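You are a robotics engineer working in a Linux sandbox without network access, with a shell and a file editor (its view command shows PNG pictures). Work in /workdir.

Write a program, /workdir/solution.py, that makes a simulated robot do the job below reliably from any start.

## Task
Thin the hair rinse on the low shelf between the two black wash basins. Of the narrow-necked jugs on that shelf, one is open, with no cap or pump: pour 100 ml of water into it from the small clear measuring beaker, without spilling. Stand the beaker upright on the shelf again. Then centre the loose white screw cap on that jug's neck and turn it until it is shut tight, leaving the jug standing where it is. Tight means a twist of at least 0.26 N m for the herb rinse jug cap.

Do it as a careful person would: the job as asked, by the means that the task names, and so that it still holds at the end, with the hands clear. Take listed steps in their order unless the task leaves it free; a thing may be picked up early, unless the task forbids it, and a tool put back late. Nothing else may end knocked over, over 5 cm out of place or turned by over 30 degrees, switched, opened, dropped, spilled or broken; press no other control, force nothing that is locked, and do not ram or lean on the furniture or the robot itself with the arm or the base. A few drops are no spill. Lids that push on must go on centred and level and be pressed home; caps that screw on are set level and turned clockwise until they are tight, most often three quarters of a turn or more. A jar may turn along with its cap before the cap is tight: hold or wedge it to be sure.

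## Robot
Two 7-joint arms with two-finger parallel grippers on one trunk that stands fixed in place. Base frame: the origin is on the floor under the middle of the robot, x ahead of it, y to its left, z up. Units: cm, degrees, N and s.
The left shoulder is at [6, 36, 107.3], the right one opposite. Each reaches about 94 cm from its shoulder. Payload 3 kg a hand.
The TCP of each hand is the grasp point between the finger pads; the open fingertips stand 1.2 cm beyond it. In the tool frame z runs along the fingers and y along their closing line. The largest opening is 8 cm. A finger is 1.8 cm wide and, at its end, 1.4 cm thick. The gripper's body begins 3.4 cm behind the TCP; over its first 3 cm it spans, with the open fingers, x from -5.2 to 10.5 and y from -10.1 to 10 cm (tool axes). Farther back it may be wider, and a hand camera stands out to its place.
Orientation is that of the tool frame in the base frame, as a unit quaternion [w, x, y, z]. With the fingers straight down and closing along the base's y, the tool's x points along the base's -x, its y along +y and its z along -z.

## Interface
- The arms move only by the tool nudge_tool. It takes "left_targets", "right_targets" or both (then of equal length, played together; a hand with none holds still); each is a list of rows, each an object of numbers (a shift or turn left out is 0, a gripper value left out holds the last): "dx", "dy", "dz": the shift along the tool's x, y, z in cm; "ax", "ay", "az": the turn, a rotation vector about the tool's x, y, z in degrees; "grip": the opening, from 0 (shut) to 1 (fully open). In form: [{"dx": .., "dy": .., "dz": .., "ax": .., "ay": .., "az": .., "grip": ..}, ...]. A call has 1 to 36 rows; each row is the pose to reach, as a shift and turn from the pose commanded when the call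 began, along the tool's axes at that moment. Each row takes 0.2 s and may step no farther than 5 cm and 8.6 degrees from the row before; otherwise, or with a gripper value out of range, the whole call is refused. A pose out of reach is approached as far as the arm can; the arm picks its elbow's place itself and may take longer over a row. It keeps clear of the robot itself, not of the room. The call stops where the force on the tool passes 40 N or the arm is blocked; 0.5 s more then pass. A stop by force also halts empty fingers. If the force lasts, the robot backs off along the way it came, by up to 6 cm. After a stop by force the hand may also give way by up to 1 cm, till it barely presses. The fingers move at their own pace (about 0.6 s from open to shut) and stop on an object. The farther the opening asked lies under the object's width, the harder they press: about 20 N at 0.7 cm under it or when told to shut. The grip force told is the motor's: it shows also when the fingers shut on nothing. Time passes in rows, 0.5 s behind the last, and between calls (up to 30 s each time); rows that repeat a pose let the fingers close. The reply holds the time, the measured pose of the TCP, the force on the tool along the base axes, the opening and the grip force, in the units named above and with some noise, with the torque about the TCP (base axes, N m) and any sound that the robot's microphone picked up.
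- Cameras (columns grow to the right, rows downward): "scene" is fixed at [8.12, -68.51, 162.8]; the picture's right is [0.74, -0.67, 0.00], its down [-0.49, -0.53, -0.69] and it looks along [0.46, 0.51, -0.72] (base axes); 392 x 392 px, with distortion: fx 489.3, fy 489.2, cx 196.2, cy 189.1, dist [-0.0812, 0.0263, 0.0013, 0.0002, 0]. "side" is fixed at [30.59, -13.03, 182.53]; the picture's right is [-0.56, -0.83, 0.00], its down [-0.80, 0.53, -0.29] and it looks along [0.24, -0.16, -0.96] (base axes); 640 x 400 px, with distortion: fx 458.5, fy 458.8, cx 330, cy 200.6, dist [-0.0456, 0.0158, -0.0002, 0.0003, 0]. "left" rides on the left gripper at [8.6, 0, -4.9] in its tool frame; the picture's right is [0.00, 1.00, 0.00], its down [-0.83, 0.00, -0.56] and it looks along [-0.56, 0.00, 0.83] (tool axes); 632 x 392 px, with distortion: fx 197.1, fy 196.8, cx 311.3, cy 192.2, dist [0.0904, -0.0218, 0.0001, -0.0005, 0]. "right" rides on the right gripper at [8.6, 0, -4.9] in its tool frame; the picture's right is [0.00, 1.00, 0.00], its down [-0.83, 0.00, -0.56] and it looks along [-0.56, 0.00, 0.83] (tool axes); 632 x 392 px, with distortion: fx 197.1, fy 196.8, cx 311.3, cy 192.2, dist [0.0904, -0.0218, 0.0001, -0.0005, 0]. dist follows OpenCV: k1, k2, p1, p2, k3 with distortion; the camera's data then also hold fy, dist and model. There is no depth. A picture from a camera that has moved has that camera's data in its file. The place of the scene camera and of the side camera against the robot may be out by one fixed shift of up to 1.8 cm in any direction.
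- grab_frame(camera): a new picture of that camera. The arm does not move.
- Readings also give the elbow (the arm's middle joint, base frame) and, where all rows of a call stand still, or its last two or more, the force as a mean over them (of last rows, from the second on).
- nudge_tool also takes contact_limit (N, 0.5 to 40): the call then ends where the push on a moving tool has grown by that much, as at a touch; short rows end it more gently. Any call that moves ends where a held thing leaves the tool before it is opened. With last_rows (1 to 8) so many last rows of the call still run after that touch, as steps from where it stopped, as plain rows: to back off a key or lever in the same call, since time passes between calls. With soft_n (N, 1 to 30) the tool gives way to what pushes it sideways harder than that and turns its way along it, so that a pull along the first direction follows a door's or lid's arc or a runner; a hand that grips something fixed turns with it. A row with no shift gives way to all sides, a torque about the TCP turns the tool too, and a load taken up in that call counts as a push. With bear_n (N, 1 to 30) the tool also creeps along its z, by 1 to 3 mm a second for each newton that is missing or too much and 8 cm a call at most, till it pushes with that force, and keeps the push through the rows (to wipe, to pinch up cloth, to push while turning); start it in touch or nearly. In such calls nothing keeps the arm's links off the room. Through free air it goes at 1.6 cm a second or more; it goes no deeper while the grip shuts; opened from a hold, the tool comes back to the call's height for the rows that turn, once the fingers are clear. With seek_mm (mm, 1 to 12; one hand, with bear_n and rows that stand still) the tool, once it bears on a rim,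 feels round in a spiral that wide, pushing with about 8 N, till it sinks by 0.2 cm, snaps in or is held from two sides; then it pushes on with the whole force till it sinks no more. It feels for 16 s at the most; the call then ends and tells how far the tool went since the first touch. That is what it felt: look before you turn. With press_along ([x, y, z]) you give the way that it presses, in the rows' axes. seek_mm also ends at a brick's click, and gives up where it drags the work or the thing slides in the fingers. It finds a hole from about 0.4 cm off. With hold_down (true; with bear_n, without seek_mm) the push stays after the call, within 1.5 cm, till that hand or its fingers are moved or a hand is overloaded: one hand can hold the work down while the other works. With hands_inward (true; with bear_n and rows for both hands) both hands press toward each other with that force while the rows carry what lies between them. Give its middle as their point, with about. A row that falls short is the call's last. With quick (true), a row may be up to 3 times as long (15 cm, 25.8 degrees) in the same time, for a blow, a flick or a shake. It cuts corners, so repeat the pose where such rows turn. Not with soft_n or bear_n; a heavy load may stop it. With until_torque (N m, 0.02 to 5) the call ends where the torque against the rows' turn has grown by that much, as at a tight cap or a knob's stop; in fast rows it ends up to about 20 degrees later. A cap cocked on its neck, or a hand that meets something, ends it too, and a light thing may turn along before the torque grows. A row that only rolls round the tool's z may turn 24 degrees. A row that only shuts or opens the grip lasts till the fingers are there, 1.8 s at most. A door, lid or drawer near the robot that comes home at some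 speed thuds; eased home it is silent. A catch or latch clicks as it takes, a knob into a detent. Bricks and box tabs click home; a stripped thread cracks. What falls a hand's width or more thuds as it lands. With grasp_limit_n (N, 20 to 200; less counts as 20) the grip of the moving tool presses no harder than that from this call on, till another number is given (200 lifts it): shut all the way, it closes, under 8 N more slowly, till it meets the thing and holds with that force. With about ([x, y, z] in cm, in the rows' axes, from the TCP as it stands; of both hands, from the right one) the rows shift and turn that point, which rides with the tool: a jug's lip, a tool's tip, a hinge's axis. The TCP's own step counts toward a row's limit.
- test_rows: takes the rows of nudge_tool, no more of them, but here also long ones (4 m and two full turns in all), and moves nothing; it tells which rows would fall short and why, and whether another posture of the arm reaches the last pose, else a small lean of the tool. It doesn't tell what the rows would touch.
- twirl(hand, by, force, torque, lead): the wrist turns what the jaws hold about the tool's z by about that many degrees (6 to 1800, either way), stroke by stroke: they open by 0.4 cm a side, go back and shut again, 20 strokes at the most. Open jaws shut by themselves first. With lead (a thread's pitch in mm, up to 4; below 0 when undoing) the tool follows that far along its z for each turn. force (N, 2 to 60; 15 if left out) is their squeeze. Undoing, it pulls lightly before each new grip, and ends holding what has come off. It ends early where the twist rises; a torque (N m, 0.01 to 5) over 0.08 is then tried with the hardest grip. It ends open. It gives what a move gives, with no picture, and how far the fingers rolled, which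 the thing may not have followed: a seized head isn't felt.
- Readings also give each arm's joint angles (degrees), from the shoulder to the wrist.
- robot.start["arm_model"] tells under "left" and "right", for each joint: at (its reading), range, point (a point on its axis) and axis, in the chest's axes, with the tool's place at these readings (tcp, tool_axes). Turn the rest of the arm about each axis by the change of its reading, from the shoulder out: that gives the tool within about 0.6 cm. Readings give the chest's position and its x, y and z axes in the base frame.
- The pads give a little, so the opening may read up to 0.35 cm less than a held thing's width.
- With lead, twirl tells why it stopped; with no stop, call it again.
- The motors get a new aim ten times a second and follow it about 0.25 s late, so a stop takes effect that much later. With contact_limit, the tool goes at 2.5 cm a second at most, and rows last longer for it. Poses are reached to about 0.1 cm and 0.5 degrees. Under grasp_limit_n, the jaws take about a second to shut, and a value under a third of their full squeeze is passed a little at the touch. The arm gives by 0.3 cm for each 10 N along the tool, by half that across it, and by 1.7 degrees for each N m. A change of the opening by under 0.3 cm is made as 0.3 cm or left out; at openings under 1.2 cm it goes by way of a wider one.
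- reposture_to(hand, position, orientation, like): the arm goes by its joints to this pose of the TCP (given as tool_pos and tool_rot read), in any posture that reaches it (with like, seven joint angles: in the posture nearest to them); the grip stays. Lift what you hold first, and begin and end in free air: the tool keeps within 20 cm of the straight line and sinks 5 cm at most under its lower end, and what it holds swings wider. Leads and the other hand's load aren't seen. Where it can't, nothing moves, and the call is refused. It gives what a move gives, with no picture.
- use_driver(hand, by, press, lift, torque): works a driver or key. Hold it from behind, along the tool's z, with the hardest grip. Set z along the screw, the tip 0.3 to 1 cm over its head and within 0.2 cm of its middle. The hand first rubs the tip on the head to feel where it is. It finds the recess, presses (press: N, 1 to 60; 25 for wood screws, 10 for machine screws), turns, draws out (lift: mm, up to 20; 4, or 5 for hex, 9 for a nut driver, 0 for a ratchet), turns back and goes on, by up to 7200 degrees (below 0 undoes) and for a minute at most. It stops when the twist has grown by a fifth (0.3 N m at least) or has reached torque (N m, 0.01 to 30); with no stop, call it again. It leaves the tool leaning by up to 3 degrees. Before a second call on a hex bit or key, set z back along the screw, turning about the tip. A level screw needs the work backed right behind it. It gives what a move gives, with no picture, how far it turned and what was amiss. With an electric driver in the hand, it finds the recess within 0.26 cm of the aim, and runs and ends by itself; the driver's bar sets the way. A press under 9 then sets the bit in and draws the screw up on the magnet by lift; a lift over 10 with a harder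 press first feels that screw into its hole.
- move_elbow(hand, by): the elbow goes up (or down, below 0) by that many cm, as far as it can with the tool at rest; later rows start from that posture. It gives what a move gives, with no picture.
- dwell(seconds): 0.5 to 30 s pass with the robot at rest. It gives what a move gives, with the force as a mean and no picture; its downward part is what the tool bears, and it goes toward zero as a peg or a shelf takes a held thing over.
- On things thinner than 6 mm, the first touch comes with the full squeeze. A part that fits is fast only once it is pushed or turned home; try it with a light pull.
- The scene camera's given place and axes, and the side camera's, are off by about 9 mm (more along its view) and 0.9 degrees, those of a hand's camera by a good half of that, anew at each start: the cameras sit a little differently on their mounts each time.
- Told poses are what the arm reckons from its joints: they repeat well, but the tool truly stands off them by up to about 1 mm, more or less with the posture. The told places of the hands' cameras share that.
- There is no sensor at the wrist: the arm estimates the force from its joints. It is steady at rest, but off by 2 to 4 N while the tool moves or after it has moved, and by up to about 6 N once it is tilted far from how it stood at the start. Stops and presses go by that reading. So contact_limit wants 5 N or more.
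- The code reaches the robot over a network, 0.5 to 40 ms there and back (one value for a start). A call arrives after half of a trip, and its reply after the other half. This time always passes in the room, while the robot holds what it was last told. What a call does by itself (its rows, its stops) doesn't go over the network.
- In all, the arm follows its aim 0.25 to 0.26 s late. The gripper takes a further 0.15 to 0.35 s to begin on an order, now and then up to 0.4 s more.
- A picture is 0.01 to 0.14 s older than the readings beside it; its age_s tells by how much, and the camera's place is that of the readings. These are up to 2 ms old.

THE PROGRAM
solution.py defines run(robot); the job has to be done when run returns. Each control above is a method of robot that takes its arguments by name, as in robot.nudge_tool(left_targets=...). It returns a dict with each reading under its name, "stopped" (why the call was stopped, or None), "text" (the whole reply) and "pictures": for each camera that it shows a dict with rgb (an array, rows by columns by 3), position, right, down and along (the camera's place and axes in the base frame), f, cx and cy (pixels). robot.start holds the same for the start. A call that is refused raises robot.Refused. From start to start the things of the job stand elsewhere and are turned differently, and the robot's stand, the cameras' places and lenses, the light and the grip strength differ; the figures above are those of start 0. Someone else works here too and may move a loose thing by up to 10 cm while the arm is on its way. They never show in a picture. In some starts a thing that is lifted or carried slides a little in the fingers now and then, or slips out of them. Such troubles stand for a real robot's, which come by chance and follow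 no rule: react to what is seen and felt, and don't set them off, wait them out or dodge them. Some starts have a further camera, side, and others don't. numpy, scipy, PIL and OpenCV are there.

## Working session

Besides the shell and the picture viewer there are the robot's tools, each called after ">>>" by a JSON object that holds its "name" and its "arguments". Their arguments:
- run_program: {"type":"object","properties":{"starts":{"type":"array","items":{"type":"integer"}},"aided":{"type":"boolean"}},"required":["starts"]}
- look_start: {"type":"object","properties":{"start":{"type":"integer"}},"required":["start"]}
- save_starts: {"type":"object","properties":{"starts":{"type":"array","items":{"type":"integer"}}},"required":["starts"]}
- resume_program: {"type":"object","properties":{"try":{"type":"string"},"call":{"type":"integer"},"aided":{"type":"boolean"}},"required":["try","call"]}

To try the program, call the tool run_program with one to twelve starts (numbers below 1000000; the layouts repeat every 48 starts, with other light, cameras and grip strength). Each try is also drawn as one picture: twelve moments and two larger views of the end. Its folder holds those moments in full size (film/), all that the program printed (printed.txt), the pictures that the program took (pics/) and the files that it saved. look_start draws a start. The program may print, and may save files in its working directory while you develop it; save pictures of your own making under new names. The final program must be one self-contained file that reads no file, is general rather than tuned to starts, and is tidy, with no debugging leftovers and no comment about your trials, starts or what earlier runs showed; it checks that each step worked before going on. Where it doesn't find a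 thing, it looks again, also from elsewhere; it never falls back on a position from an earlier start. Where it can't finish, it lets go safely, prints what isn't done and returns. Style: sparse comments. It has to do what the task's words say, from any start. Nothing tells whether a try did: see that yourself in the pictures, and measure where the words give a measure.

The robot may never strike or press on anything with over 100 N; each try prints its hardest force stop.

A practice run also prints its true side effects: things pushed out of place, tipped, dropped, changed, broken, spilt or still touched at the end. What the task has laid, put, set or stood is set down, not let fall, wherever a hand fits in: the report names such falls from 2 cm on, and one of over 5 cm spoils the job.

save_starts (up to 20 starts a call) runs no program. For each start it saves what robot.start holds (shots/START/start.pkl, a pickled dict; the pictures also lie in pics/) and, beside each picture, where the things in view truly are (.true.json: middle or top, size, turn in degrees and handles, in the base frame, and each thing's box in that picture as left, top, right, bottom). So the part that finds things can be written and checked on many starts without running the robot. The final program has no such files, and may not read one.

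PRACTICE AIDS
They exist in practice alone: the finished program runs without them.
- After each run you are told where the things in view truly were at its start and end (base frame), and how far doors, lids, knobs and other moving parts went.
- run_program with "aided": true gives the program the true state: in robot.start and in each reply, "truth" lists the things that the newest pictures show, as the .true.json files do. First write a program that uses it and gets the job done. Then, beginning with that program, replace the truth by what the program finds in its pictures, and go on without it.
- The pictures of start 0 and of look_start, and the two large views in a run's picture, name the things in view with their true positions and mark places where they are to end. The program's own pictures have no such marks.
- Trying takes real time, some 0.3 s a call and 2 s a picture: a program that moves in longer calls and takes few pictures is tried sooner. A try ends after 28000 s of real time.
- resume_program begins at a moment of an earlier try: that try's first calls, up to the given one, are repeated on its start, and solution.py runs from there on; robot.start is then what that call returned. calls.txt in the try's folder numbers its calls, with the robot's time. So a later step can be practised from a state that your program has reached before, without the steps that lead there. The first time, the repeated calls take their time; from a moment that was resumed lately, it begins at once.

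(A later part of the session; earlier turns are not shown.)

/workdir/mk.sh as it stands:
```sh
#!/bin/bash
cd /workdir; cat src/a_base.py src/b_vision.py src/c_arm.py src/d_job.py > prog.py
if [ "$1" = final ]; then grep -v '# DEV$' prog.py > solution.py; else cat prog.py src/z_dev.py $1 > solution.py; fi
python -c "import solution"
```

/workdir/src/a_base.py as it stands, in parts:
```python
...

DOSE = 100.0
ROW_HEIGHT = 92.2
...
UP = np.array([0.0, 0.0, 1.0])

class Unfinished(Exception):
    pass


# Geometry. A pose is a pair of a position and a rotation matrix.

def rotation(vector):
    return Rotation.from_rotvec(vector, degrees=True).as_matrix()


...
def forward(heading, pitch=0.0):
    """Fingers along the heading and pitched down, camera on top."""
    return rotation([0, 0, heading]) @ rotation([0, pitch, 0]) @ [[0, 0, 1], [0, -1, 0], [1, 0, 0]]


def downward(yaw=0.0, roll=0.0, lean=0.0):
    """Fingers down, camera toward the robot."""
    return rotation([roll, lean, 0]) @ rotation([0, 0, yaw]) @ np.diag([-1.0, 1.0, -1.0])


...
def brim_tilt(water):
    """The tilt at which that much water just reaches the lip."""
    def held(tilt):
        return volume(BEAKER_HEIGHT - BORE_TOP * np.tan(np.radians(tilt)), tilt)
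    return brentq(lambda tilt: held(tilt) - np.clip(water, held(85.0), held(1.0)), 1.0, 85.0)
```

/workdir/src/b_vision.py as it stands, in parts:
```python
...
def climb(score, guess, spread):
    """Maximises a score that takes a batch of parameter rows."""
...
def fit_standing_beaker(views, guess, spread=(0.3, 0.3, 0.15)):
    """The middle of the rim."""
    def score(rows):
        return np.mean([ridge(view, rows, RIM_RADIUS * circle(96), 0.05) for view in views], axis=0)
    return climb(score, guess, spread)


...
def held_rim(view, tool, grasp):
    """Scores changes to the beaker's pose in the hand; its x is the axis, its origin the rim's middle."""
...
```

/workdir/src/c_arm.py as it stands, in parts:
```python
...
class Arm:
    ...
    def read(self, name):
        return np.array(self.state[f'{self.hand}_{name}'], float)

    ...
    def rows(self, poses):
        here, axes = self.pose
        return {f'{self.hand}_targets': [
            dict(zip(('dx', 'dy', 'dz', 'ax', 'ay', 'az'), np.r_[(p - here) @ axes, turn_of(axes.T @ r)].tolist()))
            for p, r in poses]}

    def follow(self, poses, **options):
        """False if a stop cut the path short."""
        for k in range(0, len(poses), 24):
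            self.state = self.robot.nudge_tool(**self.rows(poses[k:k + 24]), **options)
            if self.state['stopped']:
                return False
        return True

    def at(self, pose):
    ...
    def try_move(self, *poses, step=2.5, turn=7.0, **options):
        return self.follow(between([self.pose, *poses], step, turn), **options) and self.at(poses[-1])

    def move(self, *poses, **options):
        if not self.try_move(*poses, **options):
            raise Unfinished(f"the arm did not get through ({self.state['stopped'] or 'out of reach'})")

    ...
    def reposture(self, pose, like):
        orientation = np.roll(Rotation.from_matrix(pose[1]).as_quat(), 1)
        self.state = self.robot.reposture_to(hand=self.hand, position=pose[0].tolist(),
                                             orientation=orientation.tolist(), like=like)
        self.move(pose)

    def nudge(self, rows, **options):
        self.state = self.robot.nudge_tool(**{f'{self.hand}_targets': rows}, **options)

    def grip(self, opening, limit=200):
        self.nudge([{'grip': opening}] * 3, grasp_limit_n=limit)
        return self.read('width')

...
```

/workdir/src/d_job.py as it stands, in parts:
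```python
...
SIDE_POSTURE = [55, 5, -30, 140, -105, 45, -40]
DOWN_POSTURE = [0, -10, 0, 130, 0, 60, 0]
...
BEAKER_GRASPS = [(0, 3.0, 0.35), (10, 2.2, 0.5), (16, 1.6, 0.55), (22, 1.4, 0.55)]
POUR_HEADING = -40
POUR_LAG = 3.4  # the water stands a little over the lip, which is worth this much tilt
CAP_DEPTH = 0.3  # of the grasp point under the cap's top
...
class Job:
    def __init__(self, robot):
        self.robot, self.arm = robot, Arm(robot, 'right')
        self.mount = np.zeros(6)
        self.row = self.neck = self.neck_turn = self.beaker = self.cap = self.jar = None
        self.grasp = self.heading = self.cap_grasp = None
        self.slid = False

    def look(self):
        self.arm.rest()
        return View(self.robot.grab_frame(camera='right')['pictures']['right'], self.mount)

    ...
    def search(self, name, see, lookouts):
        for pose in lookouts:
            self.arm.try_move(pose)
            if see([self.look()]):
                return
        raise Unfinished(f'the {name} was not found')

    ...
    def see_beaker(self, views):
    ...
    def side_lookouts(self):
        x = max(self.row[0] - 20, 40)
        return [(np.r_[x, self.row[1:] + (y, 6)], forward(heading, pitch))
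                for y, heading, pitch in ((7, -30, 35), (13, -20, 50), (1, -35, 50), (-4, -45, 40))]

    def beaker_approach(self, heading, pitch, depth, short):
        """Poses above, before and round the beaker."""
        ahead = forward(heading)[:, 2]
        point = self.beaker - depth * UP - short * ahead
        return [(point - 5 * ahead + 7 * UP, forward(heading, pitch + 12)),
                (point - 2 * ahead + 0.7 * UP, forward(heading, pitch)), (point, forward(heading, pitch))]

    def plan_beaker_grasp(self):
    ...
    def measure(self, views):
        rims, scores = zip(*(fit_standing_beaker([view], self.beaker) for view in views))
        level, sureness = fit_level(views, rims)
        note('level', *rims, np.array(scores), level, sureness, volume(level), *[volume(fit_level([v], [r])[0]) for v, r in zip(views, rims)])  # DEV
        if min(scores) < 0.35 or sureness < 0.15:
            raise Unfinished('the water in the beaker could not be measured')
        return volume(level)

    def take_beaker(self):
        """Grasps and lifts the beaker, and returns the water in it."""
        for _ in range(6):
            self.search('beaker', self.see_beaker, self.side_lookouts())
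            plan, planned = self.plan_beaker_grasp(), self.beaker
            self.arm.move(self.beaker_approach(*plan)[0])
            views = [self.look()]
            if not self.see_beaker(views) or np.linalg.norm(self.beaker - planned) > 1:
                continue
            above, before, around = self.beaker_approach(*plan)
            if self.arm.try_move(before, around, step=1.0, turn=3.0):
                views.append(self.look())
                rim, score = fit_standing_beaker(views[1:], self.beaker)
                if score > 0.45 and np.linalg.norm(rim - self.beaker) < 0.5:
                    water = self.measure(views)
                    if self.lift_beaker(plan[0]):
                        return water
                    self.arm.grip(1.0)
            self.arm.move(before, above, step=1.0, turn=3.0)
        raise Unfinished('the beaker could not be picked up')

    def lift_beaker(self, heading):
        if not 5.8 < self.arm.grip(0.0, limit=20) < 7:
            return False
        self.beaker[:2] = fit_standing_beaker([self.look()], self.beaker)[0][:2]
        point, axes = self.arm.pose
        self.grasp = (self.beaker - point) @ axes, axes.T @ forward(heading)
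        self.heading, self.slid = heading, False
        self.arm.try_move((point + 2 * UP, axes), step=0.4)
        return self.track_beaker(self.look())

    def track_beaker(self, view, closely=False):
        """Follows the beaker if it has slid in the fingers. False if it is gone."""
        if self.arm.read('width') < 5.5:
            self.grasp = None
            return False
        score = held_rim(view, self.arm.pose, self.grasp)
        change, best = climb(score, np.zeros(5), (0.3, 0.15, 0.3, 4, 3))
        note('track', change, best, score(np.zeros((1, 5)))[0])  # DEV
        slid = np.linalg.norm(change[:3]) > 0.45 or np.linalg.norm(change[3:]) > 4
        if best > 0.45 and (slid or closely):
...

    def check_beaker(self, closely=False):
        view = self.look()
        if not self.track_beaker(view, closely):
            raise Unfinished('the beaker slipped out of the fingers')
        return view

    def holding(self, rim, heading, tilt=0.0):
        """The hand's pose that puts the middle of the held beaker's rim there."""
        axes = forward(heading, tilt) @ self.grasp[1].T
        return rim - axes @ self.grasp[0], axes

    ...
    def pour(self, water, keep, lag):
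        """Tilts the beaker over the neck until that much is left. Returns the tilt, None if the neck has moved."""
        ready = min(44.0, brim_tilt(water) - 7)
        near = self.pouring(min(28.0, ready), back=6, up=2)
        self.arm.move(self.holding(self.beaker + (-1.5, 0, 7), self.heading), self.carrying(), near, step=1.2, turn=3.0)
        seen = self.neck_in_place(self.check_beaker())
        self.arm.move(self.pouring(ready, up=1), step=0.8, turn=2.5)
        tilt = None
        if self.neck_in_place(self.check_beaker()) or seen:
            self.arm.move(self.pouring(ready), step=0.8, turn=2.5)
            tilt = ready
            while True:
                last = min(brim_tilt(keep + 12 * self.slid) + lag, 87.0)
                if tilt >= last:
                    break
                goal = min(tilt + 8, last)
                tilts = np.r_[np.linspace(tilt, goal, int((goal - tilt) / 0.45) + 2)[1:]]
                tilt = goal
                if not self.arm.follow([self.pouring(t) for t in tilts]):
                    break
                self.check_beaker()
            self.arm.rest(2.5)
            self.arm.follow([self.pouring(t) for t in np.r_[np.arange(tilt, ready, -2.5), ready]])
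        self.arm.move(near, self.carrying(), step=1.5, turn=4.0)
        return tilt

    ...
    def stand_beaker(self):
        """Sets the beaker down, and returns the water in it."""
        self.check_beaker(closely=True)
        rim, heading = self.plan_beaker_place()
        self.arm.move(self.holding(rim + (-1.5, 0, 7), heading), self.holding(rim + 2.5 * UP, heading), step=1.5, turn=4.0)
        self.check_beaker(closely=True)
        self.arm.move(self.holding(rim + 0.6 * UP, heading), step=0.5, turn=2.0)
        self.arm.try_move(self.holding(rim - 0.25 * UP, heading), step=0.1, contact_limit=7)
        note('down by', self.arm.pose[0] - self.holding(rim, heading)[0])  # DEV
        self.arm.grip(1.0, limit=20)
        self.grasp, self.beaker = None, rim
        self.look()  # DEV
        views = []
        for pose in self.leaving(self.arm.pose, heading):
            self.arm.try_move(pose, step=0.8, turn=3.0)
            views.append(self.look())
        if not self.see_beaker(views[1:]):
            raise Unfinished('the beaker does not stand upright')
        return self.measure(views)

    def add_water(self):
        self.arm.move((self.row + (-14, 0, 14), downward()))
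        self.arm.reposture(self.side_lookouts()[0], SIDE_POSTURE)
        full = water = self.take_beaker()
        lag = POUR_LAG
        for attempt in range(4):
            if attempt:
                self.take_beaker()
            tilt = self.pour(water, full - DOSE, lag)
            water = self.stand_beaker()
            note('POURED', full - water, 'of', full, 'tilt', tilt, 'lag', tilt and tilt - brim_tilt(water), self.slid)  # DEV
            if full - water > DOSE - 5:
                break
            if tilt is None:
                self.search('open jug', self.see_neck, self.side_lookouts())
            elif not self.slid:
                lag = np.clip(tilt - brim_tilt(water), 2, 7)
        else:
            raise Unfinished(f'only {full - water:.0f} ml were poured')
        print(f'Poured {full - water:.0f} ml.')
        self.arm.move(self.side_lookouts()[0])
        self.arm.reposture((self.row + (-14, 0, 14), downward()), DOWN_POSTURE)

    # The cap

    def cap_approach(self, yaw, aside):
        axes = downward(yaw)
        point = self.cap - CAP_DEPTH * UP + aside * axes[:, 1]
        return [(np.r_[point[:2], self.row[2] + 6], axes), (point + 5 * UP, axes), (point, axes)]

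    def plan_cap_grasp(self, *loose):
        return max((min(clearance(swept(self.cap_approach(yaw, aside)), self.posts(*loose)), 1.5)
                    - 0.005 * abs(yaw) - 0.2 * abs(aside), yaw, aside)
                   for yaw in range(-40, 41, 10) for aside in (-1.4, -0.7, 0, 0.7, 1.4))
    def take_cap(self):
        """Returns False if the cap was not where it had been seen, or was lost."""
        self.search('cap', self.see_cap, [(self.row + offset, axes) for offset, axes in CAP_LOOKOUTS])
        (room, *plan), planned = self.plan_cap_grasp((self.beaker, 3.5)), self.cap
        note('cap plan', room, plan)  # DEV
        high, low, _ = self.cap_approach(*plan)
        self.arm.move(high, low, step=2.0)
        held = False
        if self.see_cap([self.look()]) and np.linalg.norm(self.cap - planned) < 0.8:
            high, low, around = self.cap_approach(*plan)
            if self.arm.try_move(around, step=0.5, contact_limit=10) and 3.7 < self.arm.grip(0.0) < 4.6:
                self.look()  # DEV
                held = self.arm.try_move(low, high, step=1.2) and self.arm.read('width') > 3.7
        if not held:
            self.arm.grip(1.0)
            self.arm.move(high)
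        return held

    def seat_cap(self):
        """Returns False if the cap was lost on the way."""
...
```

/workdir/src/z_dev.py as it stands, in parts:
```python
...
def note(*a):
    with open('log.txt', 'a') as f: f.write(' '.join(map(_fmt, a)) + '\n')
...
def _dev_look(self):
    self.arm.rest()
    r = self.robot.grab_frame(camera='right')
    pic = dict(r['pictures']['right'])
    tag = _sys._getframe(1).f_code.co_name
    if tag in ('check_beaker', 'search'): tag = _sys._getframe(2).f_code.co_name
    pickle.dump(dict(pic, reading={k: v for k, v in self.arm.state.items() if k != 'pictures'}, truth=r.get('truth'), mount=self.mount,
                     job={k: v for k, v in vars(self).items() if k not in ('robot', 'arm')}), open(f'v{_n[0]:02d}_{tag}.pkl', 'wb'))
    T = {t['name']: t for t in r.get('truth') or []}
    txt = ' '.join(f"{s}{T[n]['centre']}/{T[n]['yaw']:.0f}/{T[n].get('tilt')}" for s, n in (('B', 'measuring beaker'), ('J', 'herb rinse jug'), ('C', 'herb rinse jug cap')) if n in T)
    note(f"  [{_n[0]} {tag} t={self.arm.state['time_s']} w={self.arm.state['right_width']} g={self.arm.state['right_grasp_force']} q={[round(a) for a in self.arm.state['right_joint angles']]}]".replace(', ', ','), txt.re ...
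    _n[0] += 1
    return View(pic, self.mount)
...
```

```bash
cd /workdir; python - <<'EOF'
s=open('src/a_base.py').read()
s=s.replace('''class Unfinished(Exception):
    pass
''','''class Unfinished(Exception):
    pass


class Slipped(Unfinished):
    pass
''')
open('src/a_base.py','w').write(s)
s=open('src/c_arm.py').read()
s=s.replace('''            self.state = self.robot.nudge_tool(**self.rows(poses[k:k + 24]), **options)
            if self.state['stopped']:
''','''            self.state = self.robot.nudge_tool(**self.rows(poses[k:k + 24]), **options)
            if 'left the tool' in (self.state['stopped'] or ''):
                raise Slipped('what was held slipped out of the fingers')
            if self.state['stopped']:
''')
open('src/c_arm.py','w').write(s)
s=open('src/d_job.py').read()
s=s.replace("POUR_LAG = 3.4","POUR_LAG = 3.0")
a=s.index("    def take_beaker"); b=s.index("    def holding")
s=s[:a]+'''    def take_beaker(self):
        """Grasps the beaker, and returns the water in it."""
        for _ in range(6):
            self.search('beaker', self.see_beaker, self.side_lookouts())
            plan, planned = self.plan_beaker_grasp(), self.beaker
            self.arm.move(self.beaker_approach(*plan)[0])
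            views = [self.look()]
            if not self.see_beaker(views) or np.linalg.norm(self.beaker - planned) > 1:
                continue
            above, before, around = self.beaker_approach(*plan)
            if self.arm.try_move(before, around, step=1.0, turn=3.0):
                views.append(self.look())
                rim, score = fit_standing_beaker(views[1:], self.beaker)
                if score > 0.45 and np.linalg.norm(rim - self.beaker) < 0.5:
                    water = self.measure(views)
                    if self.grip_beaker(plan[0]):
                        return water
                    self.arm.grip(1.0)
            self.arm.move(before, above, step=1.0, turn=3.0)
        raise Unfinished('the beaker could not be picked up')

    def grip_beaker(self, heading):
        if not 5.8 < self.arm.grip(0.0, limit=BEAKER_SQUEEZE) < 7:
            return False
        self.beaker[:2] = fit_standing_beaker([self.look()], self.beaker)[0][:2]
        point, axes = self.arm.pose
        self.grasp = (self.beaker - point) @ axes, axes.T @ forward(heading)
        self.heading, self.slid = heading, False
        return True

    def track_beaker(self, closely=False):
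        """Follows the beaker if it has slid in the fingers. Returns the view."""
        view = self.look()
        if self.arm.read('width') < 5.5:
            raise Slipped('the beaker slipped out of the fingers')
        score = held_rim(view, self.arm.pose, self.grasp)
        change, best = climb(score, np.zeros(5), (0.3, 0.15, 0.3, 4, 3))
        note('track', change, best, score(np.zeros((1, 5)))[0])  # DEV
        slid = np.linalg.norm(change[:3]) > 0.45 or np.linalg.norm(change[3:]) > 4
        if best > 0.45 and (slid or closely):
            self.grasp = self.grasp[0] + change[:3], self.grasp[1] @ rotation(np.r_[0, change[3:]])
            self.slid |= slid
        return view

'''+s[b:]
s=s.replace("check_beaker","track_beaker")
s=s.replace("POUR_HEADING = -40","BEAKER_SQUEEZE = 200\nPOUR_HEADING = -40")
s=s.replace("self.arm.grip(1.0, limit=20)","self.arm.grip(1.0)")
a=s.index("    def add_water"); b=s.index("    # The cap\n")
s=s[:a]+'''    def add_water(self):
        self.arm.move((self.row + (-14, 0, 14), downward()))
        self.arm.reposture(self.side_lookouts()[0], SIDE_POSTURE)
        lag = POUR_LAG
        for _ in range(6):
            water = self.take_beaker()
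            if not self.begun:
                full = water
            try:
                self.arm.move(self.holding(self.beaker + 2 * UP, self.heading), step=0.4)
                self.track_beaker()
                tilt = self.pour(water, full - DOSE, lag) if full - water < ENOUGH else None
                water = self.stand_beaker()
            except Slipped as reason:
                print(f'Starting again: {reason}.')
                self.grasp = None
                self.arm.grip(1.0)
                self.look()  # DEV
                continue
            note('POURED', full - water, 'of', full, 'tilt', tilt, 'lag', tilt and tilt - brim_tilt(water), self.slid)  # DEV
            if full - water >= ENOUGH:
                break
            if tilt is None:
                self.search('open jug', self.see_neck, self.side_lookouts())
            elif not self.slid:
                lag = np.clip(tilt - brim_tilt(water), 2, 7)
        else:
            raise Unfinished('too little water was poured')
        print(f'Poured {full - water:.0f} ml.')
        self.arm.move(self.side_lookouts()[0])
        self.arm.reposture((self.row + (-14, 0, 14), downward()), DOWN_POSTURE)

'''+s[b:]
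s=s.replace("        self.slid = False\n\n    def look","        self.slid = self.begun = False\n\n    def look")
s=s.replace("            tilt = ready\n","            tilt, self.begun = ready, True\n")
open('src/d_job.py','w').write(s)
s=open('src/a_base.py').read()
s=s.replace("DOSE = 100.0","DOSE, ENOUGH = 100.0, 94.0")
open('src/a_base.py','w').write(s)
s=open('src/z_dev.py').read()
s=s.replace("'check_beaker'","'track_beaker'")
open('src/z_dev.py','w').write(s)
EOF
./mk.sh; cat > lg.sh <<'EOF'
#!/bin/bash
# lg.sh run-dir [grep-out pattern]
grep -v -e "survey t" -e "^test" runs/$1*/log.txt | sed 's/ q=[^ ]*//' | cut -c1-${2:-170}
EOF
chmod +x lg.sh
```

```text
(no output)
```

>>> {"name": "run_program", "arguments": {"starts": [15], "aided": true}}

```text
start 15: the program ran to its end; ended at 214 s after 147 calls; force stops 0; side effects: none; picture: runs/019_start15/film.png
truly, at the start (base frame, cm): measuring beaker middle [63.7, -14.0, 70.5], turned -133.0 degrees; herb rinse jug middle [77.4, -30.8, 78.9], turned -94.0 degrees; shampoo shelf top [73.0, -27.0, 65.5], turned -90.0 degrees; blue shampoo jug cap middle [77.5, -42.4, 91.7], turned -94.0 degrees; shampoo pump middle [80.2, -6.2, 100.0], slid to -0.0 (shut 0.0, open 1.8); yellow scrub sponge middle [85.5, -27.8, 124.8]; left bowl tap knob middle [77.5, 12.2, 93.0], turned to 0.0 degrees (shut 0.0, open 90.0); detangler jug cap middle [77.5, -18.8, 91.7], turned -98.0 degrees
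truly, at the end (base frame, cm): measuring beaker middle [61.6, -13.6, 70.5], turned -149.0 degrees; herb rinse jug middle [77.8, -30.9, 78.9], turned -108.0 degrees; shampoo shelf top [73.0, -27.0, 65.5], turned -90.0 degrees; herb rinse jug cap middle [77.9, -30.9, 91.7], turned 71.0 degrees; blue shampoo jug cap middle [77.5, -42.4, 91.7], turned -94.0 degrees; detangler jug cap middle [77.5, -18.8, 91.7], turned -98.0 degrees; shampoo pump middle [80.2, -6.2, 100.0], slid to -0.0 (shut 0.0, open 1.8); yellow scrub sponge middle [85.5, -27.8, 124.8]; detangler jug middle [77.4, -18.9, 78.9], turned -98.0 degrees; blue shampoo jug middle [77.4, -42.5, 78.9], turned -94.0 degrees; frosted mixing jar middle [63.8, -46.5, 76.5], turned -90.0 degrees; shampoo pump jug middle [81.8, -4.9, 81.1], turned -52.0 degrees
truly, parts that move: shampoo pump slides from 0 (shut) to 18 (open) mm: -0 at the start, -0 to -0 on the way, -0 at the end; left bowl tap knob turns from 0 (shut) to 90 (open) degrees: 0 at the start, 0 to 0 on the way, 0 at the end
Poured 99 ml.
The cap is tight.
```

```bash
cd /workdir; ./lg.sh 019_start15 | tail -n +10 | sed 's/ J\[[^ ]*//'
```

```text
  [10 take_beaker t=49.3 w=8.01 g=0.0 B[63.7,-14.0,70.5]/-133/0 C[63.0,-29.0,66.4]/-90/0
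beaker [63.57,-13.96,75.25] 0.83 0.92
  [11 take_beaker t=53.2 w=8.01 g=0.1 B[63.7,-14.0,70.5]/-133/0 C[63.0,-29.0,66.4]/-90/0
level [63.57,-13.96,75.24] [63.53,-13.96,75.35] [0.92,0.89] 5.75 0.58 132.87 135.07 132.32
  [12 grip_beaker t=56.0 w=6.39 g=38.0 B[63.7,-14.0,70.5]/-133/0 C[63.0,-29.0,66.4]/-90/0
  [13 add_water t=58.6 w=6.39 g=38.1 B[63.7,-14.1,72.5]/-133/0 C[63.0,-29.0,66.4]/-90/0
track [0.09,-0.01,0.07,-0.19,-0.29] 0.81 0.25
  [14 pour t=66.0 w=6.39 g=38.2 B[67.3,-27.0,94.5]/-169/28 C[63.0,-29.0,66.4]/-90/0
track [0.11,0.10,0.05,-0.22,1.00] 0.63 0.20
neck check [-0.01,0.02,0.00,0.10] 0.67
  [15 pour t=69.2 w=6.39 g=38.2 B[72.8,-26.8,93.9]/-164/44 C[63.0,-29.0,66.4]/-90/0
track [0.09,0.08,0.03,-0.72,0.68] 0.52 0.30
neck check [0.02,0.03,0.00,2.79] 0.66
  [16 pour t=75.4 w=6.39 g=37.4 B[72.7,-26.7,93.4]/-160/52 C[63.0,-29.0,66.4]/-90/0
track [0.11,0.06,0.03,-2.00,0.51] 0.49 0.27
  [17 pour t=80.6 w=6.38 g=37.9 B[72.6,-26.7,93.9]/-155/60 C[63.0,-29.0,66.4]/-90/0
track [0.08,0.02,0.05,-1.35,-0.24] 0.39 0.22
  [18 pour t=85.8 w=6.38 g=37.4 B[72.8,-26.7,94.4]/-150/68 C[63.0,-29.0,66.4]/-90/0
track [-0.15,0.18,0.15,1.71,2.78] 0.34 0.25
  [19 pour t=91.1 w=6.36 g=37.5 B[72.9,-26.8,95.0]/-143/76 C[63.0,-29.0,66.4]/-90/0
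track [-0.15,0.23,0.23,1.16,4.19] 0.34 0.18
  [20 pour t=93.5 w=6.36 g=36.3 B[73.0,-26.9,95.1]/-142/77 C[63.0,-29.0,66.4]/-90/0
track [-0.07,0.18,0.30,-0.75,3.02] 0.31 0.13
  [21 stand_beaker t=104.4 w=6.14 g=36.8 B[62.7,-23.2,90.5]/-172/10 C[63.0,-29.0,66.4]/-90/0
track [0.17,0.02,-0.00,1.82,-0.04] 0.75 0.27
place 2.75 [-15.00,18.00,-16.85] 0
  [22 stand_beaker t=111.3 w=6.14 g=36.8 B[62.4,-12.7,72.9]/-141/1 C[63.0,-29.0,66.4]/-90/0
track [-0.02,-0.07,-0.01,0.27,-0.34] 0.81 0.75
  MOVE stand_beaker add_water [0.34,0.38] ["stopped in row 9 (right hand): the force on the tool changed by as much as was asked; the commanded pose now lies on the row's
down by [-0.00,0.05,0.08]
  [23 stand_beaker t=118.1 w=8.01 g=0.1 B[62.1,-13.5,70.5]/-135/0 C[63.0,-29.0,66.4]/-90/0
  [24 stand_beaker t=120.2 w=8.01 g=0.1 B[61.7,-13.6,70.5]/-146/0 C[63.0,-29.0,66.4]/-90/0
  [25 stand_beaker t=123.8 w=8.01 g=0.0 B[61.6,-13.6,70.5]/-149/0 C[63.0,-29.0,66.4]/-90/0
beaker [61.42,-13.57,75.25] 0.85 0.95
level [61.52,-13.57,75.34] [61.42,-13.56,75.25] [0.92,0.95] 1.75 0.49 33.39 32.49 35.64
POURED 99.48 of 132.87 tilt 77.42 lag 3.12 False
  [26 take_cap t=132.7 w=8.01 g=0.0 B[61.6,-13.6,70.5]/-149/0 C[63.0,-29.0,66.4]/-90/0
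cap [62.88,-28.95,67.10] 0.96
cap plan 1.35 [-30, 0]
  [27 take_cap t=139.0 w=8.01 g=0.1 B[61.6,-13.6,70.5]/-149/0 C[63.0,-29.0,66.4]/-90/0
cap [62.94,-28.92,67.10] 0.86
  [28 take_cap t=144.6 w=4.11 g=37.7 B[61.6,-13.6,70.5]/-149/0 C[63.0,-29.0,66.4]/-90/0
  [29 seat_cap t=154.3 w=4.11 g=37.9 B[61.6,-13.6,70.5]/-149/0 C[74.5,-36.7,100.8]/-150/0
neck check [0.01,-0.02,0.00,-2.17] 0.74
held cap [-0.00,0.02,-0.37,-0.07] 0.47
  [30 seat_cap t=162.2 w=4.11 g=37.9 B[61.6,-13.6,70.5]/-149/0 C[77.4,-30.7,93.7]/-5/0
  MOVE seat_cap close_jug [0.59,0.37] ["stopped in row 16 (right hand): the force on the tool changed by as much as was asked; the commanded pose now lies on the row's li
seat [0.06,0.01,0.29]
  [31 seat_cap t=166.8 w=4.11 g=38.1 B[61.6,-13.6,70.5]/-149/0 C[77.5,-30.7,92.0]/-5/0
stroke 115 5 [0.05,-0.04,-0.04] [0.24,0.13,114.49] -0.04 0.01 [-3.50,0.00,6.20] None
  [32 turn_cap t=178.4 w=4.13 g=38.3 B[61.6,-13.6,70.5]/-149/0 C[77.5,-30.7,91.9]/-120/0
stroke 115 5 [-0.01,0.02,-0.08] [0.00,-0.30,114.90] 0.06 0.01 [-2.00,-0.10,4.20] None
  [33 turn_cap t=193.1 w=4.1 g=38.2 B[61.6,-13.6,70.5]/-149/0 C[77.5,-30.7,91.8]/125/0
stroke 63 22 [0.40,-0.10,-0.08] [0.25,-0.93,61.21] 0.05 0.09 [-0.90,0.30,-0.50] stopped in row 13 (right hand): the torque grew by the amount asked; the commanded pose is
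  [34 turn_cap t=207.4 w=4.06 g=37.9 B[61.6,-13.6,70.5]/-149/0 C[77.9,-30.9,91.7]/71/0
  [35 close_jug t=213.6 w=7.97 g=0.0 B[61.6,-13.6,70.5]/-149/0 C[77.9,-30.9,91.7]/71/0
```

```bash
cd /workdir; python - <<'EOF'
s=open('src/d_job.py').read()
s=s.replace("BEAKER_SQUEEZE = 200\n","").replace("self.arm.grip(0.0, limit=BEAKER_SQUEEZE)","self.arm.grip(0.0)")
s=s.replace('''        for _ in range(6):
            if self.take_cap() and self.seat_cap():
                break
        else:''','''        for _ in range(6):
            try:
                if self.take_cap() and self.seat_cap():
                    break
            except Slipped as reason:
                print(f'Starting again: {reason}.')
                self.arm.grip(1.0)
                self.look()  # DEV
        else:''')
open('src/d_job.py','w').write(s)
s=open('src/c_arm.py').read()
s=s.replace("""    def grip(self, opening, limit=200):
        self.nudge([{'grip': opening}] * 3, grasp_limit_n=limit)""","""    def grip(self, opening):
        self.nudge([{'grip': opening}] * 3)""")
open('src/c_arm.py','w').write(s)
EOF
./mk.sh; cat > summ.py <<'EOF'
import sys,glob,re
for d in sorted(glob.glob(f'runs/{sys.argv[1]}*'),key=lambda d:(d[:8],int(d.split('start')[1]))):
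    try: L=open(d+'/log.txt').read().split('\n')
    except FileNotFoundError: continue
    out=[]; last={}; 
    looks=[l for l in L if l.startswith('  [')]
    for l in looks:
        w=float(re.search(r'w=([\d.]+)',l)[1]); tag=l.split()[0][1:]+l.split()[1]
        for k,x,y,z,yaw,tilt in re.findall(r'([BJC])\[([-\d.]+),([-\d.]+),([-\d.]+)\]/([-\d]+)/(\w+)',l):
            p=(float(x),float(y),float(z))
            if k in last and w>7.5 and last[k][1]>7.5 and max(abs(a-b) for a,b in zip(p,last[k][0]))>.9: out.append(f'MOVED {k}@{tag} {last[k][0]}->{p}/{tilt}')
            last[k]=(p,w)
    g=max([float(re.search(r'g=([\d.]+)',l)[1]) for l in looks])
    for l in L:
        if l.startswith('POURED'): t=l.split(); out.append(f'P{t[1]}/{t[3]} lag {t[7]} {t[8][0]}')
        if l.startswith('held cap'): out.append('hc'+l[9:])
        if l.startswith('seat'): out.append(l)
        if l.startswith('stroke') and l.split()[1]!='115': t=l.split(); out.append(f'st{t[1]} {t[4].split(",")[-1][:-1]} M{t[6]} {t[8][0]}')
        if l.startswith('  MOVE') and 'changed by as much' not in l: out.append(l[2:110])
        if l.startswith('plan') and not l.startswith('plan (0'): out.append(l)
    # relative turn of the cap
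    rel=[(int(m[2])-int(m[1])) for l in looks if ('seat_cap' in l or 'turn_cap' in l or 'close_jug' in l) for m in [re.search(r'J\[[^\]]*\]/([-\d]+)/\w+ C\[[^\]]*\]/([-\d]+)',l)] if m]
    seat=[i for i,l in enumerate([l for l in looks if ('seat_cap' in l or 'turn_cap' in l or 'close_jug' in l) and 'C[' in l and 'J[' in l]) if 'seat_cap' in l]
    if seat and len(rel)>seat[-1]+1: out.append(f'rel {(rel[seat[-1]]-rel[-1])%360}')
    print(d[5:],f'g{g:.0f}',' | '.join(out))
EOF
python summ.py 019
```

```text
019_start15 g38 P99.48/132.87 lag 3.12 F | hc[-0.00,0.02,-0.37,-0.07] 0.47 | seat [0.06,0.01,0.29] | st63 61.21 M0.09 s | rel 270
```

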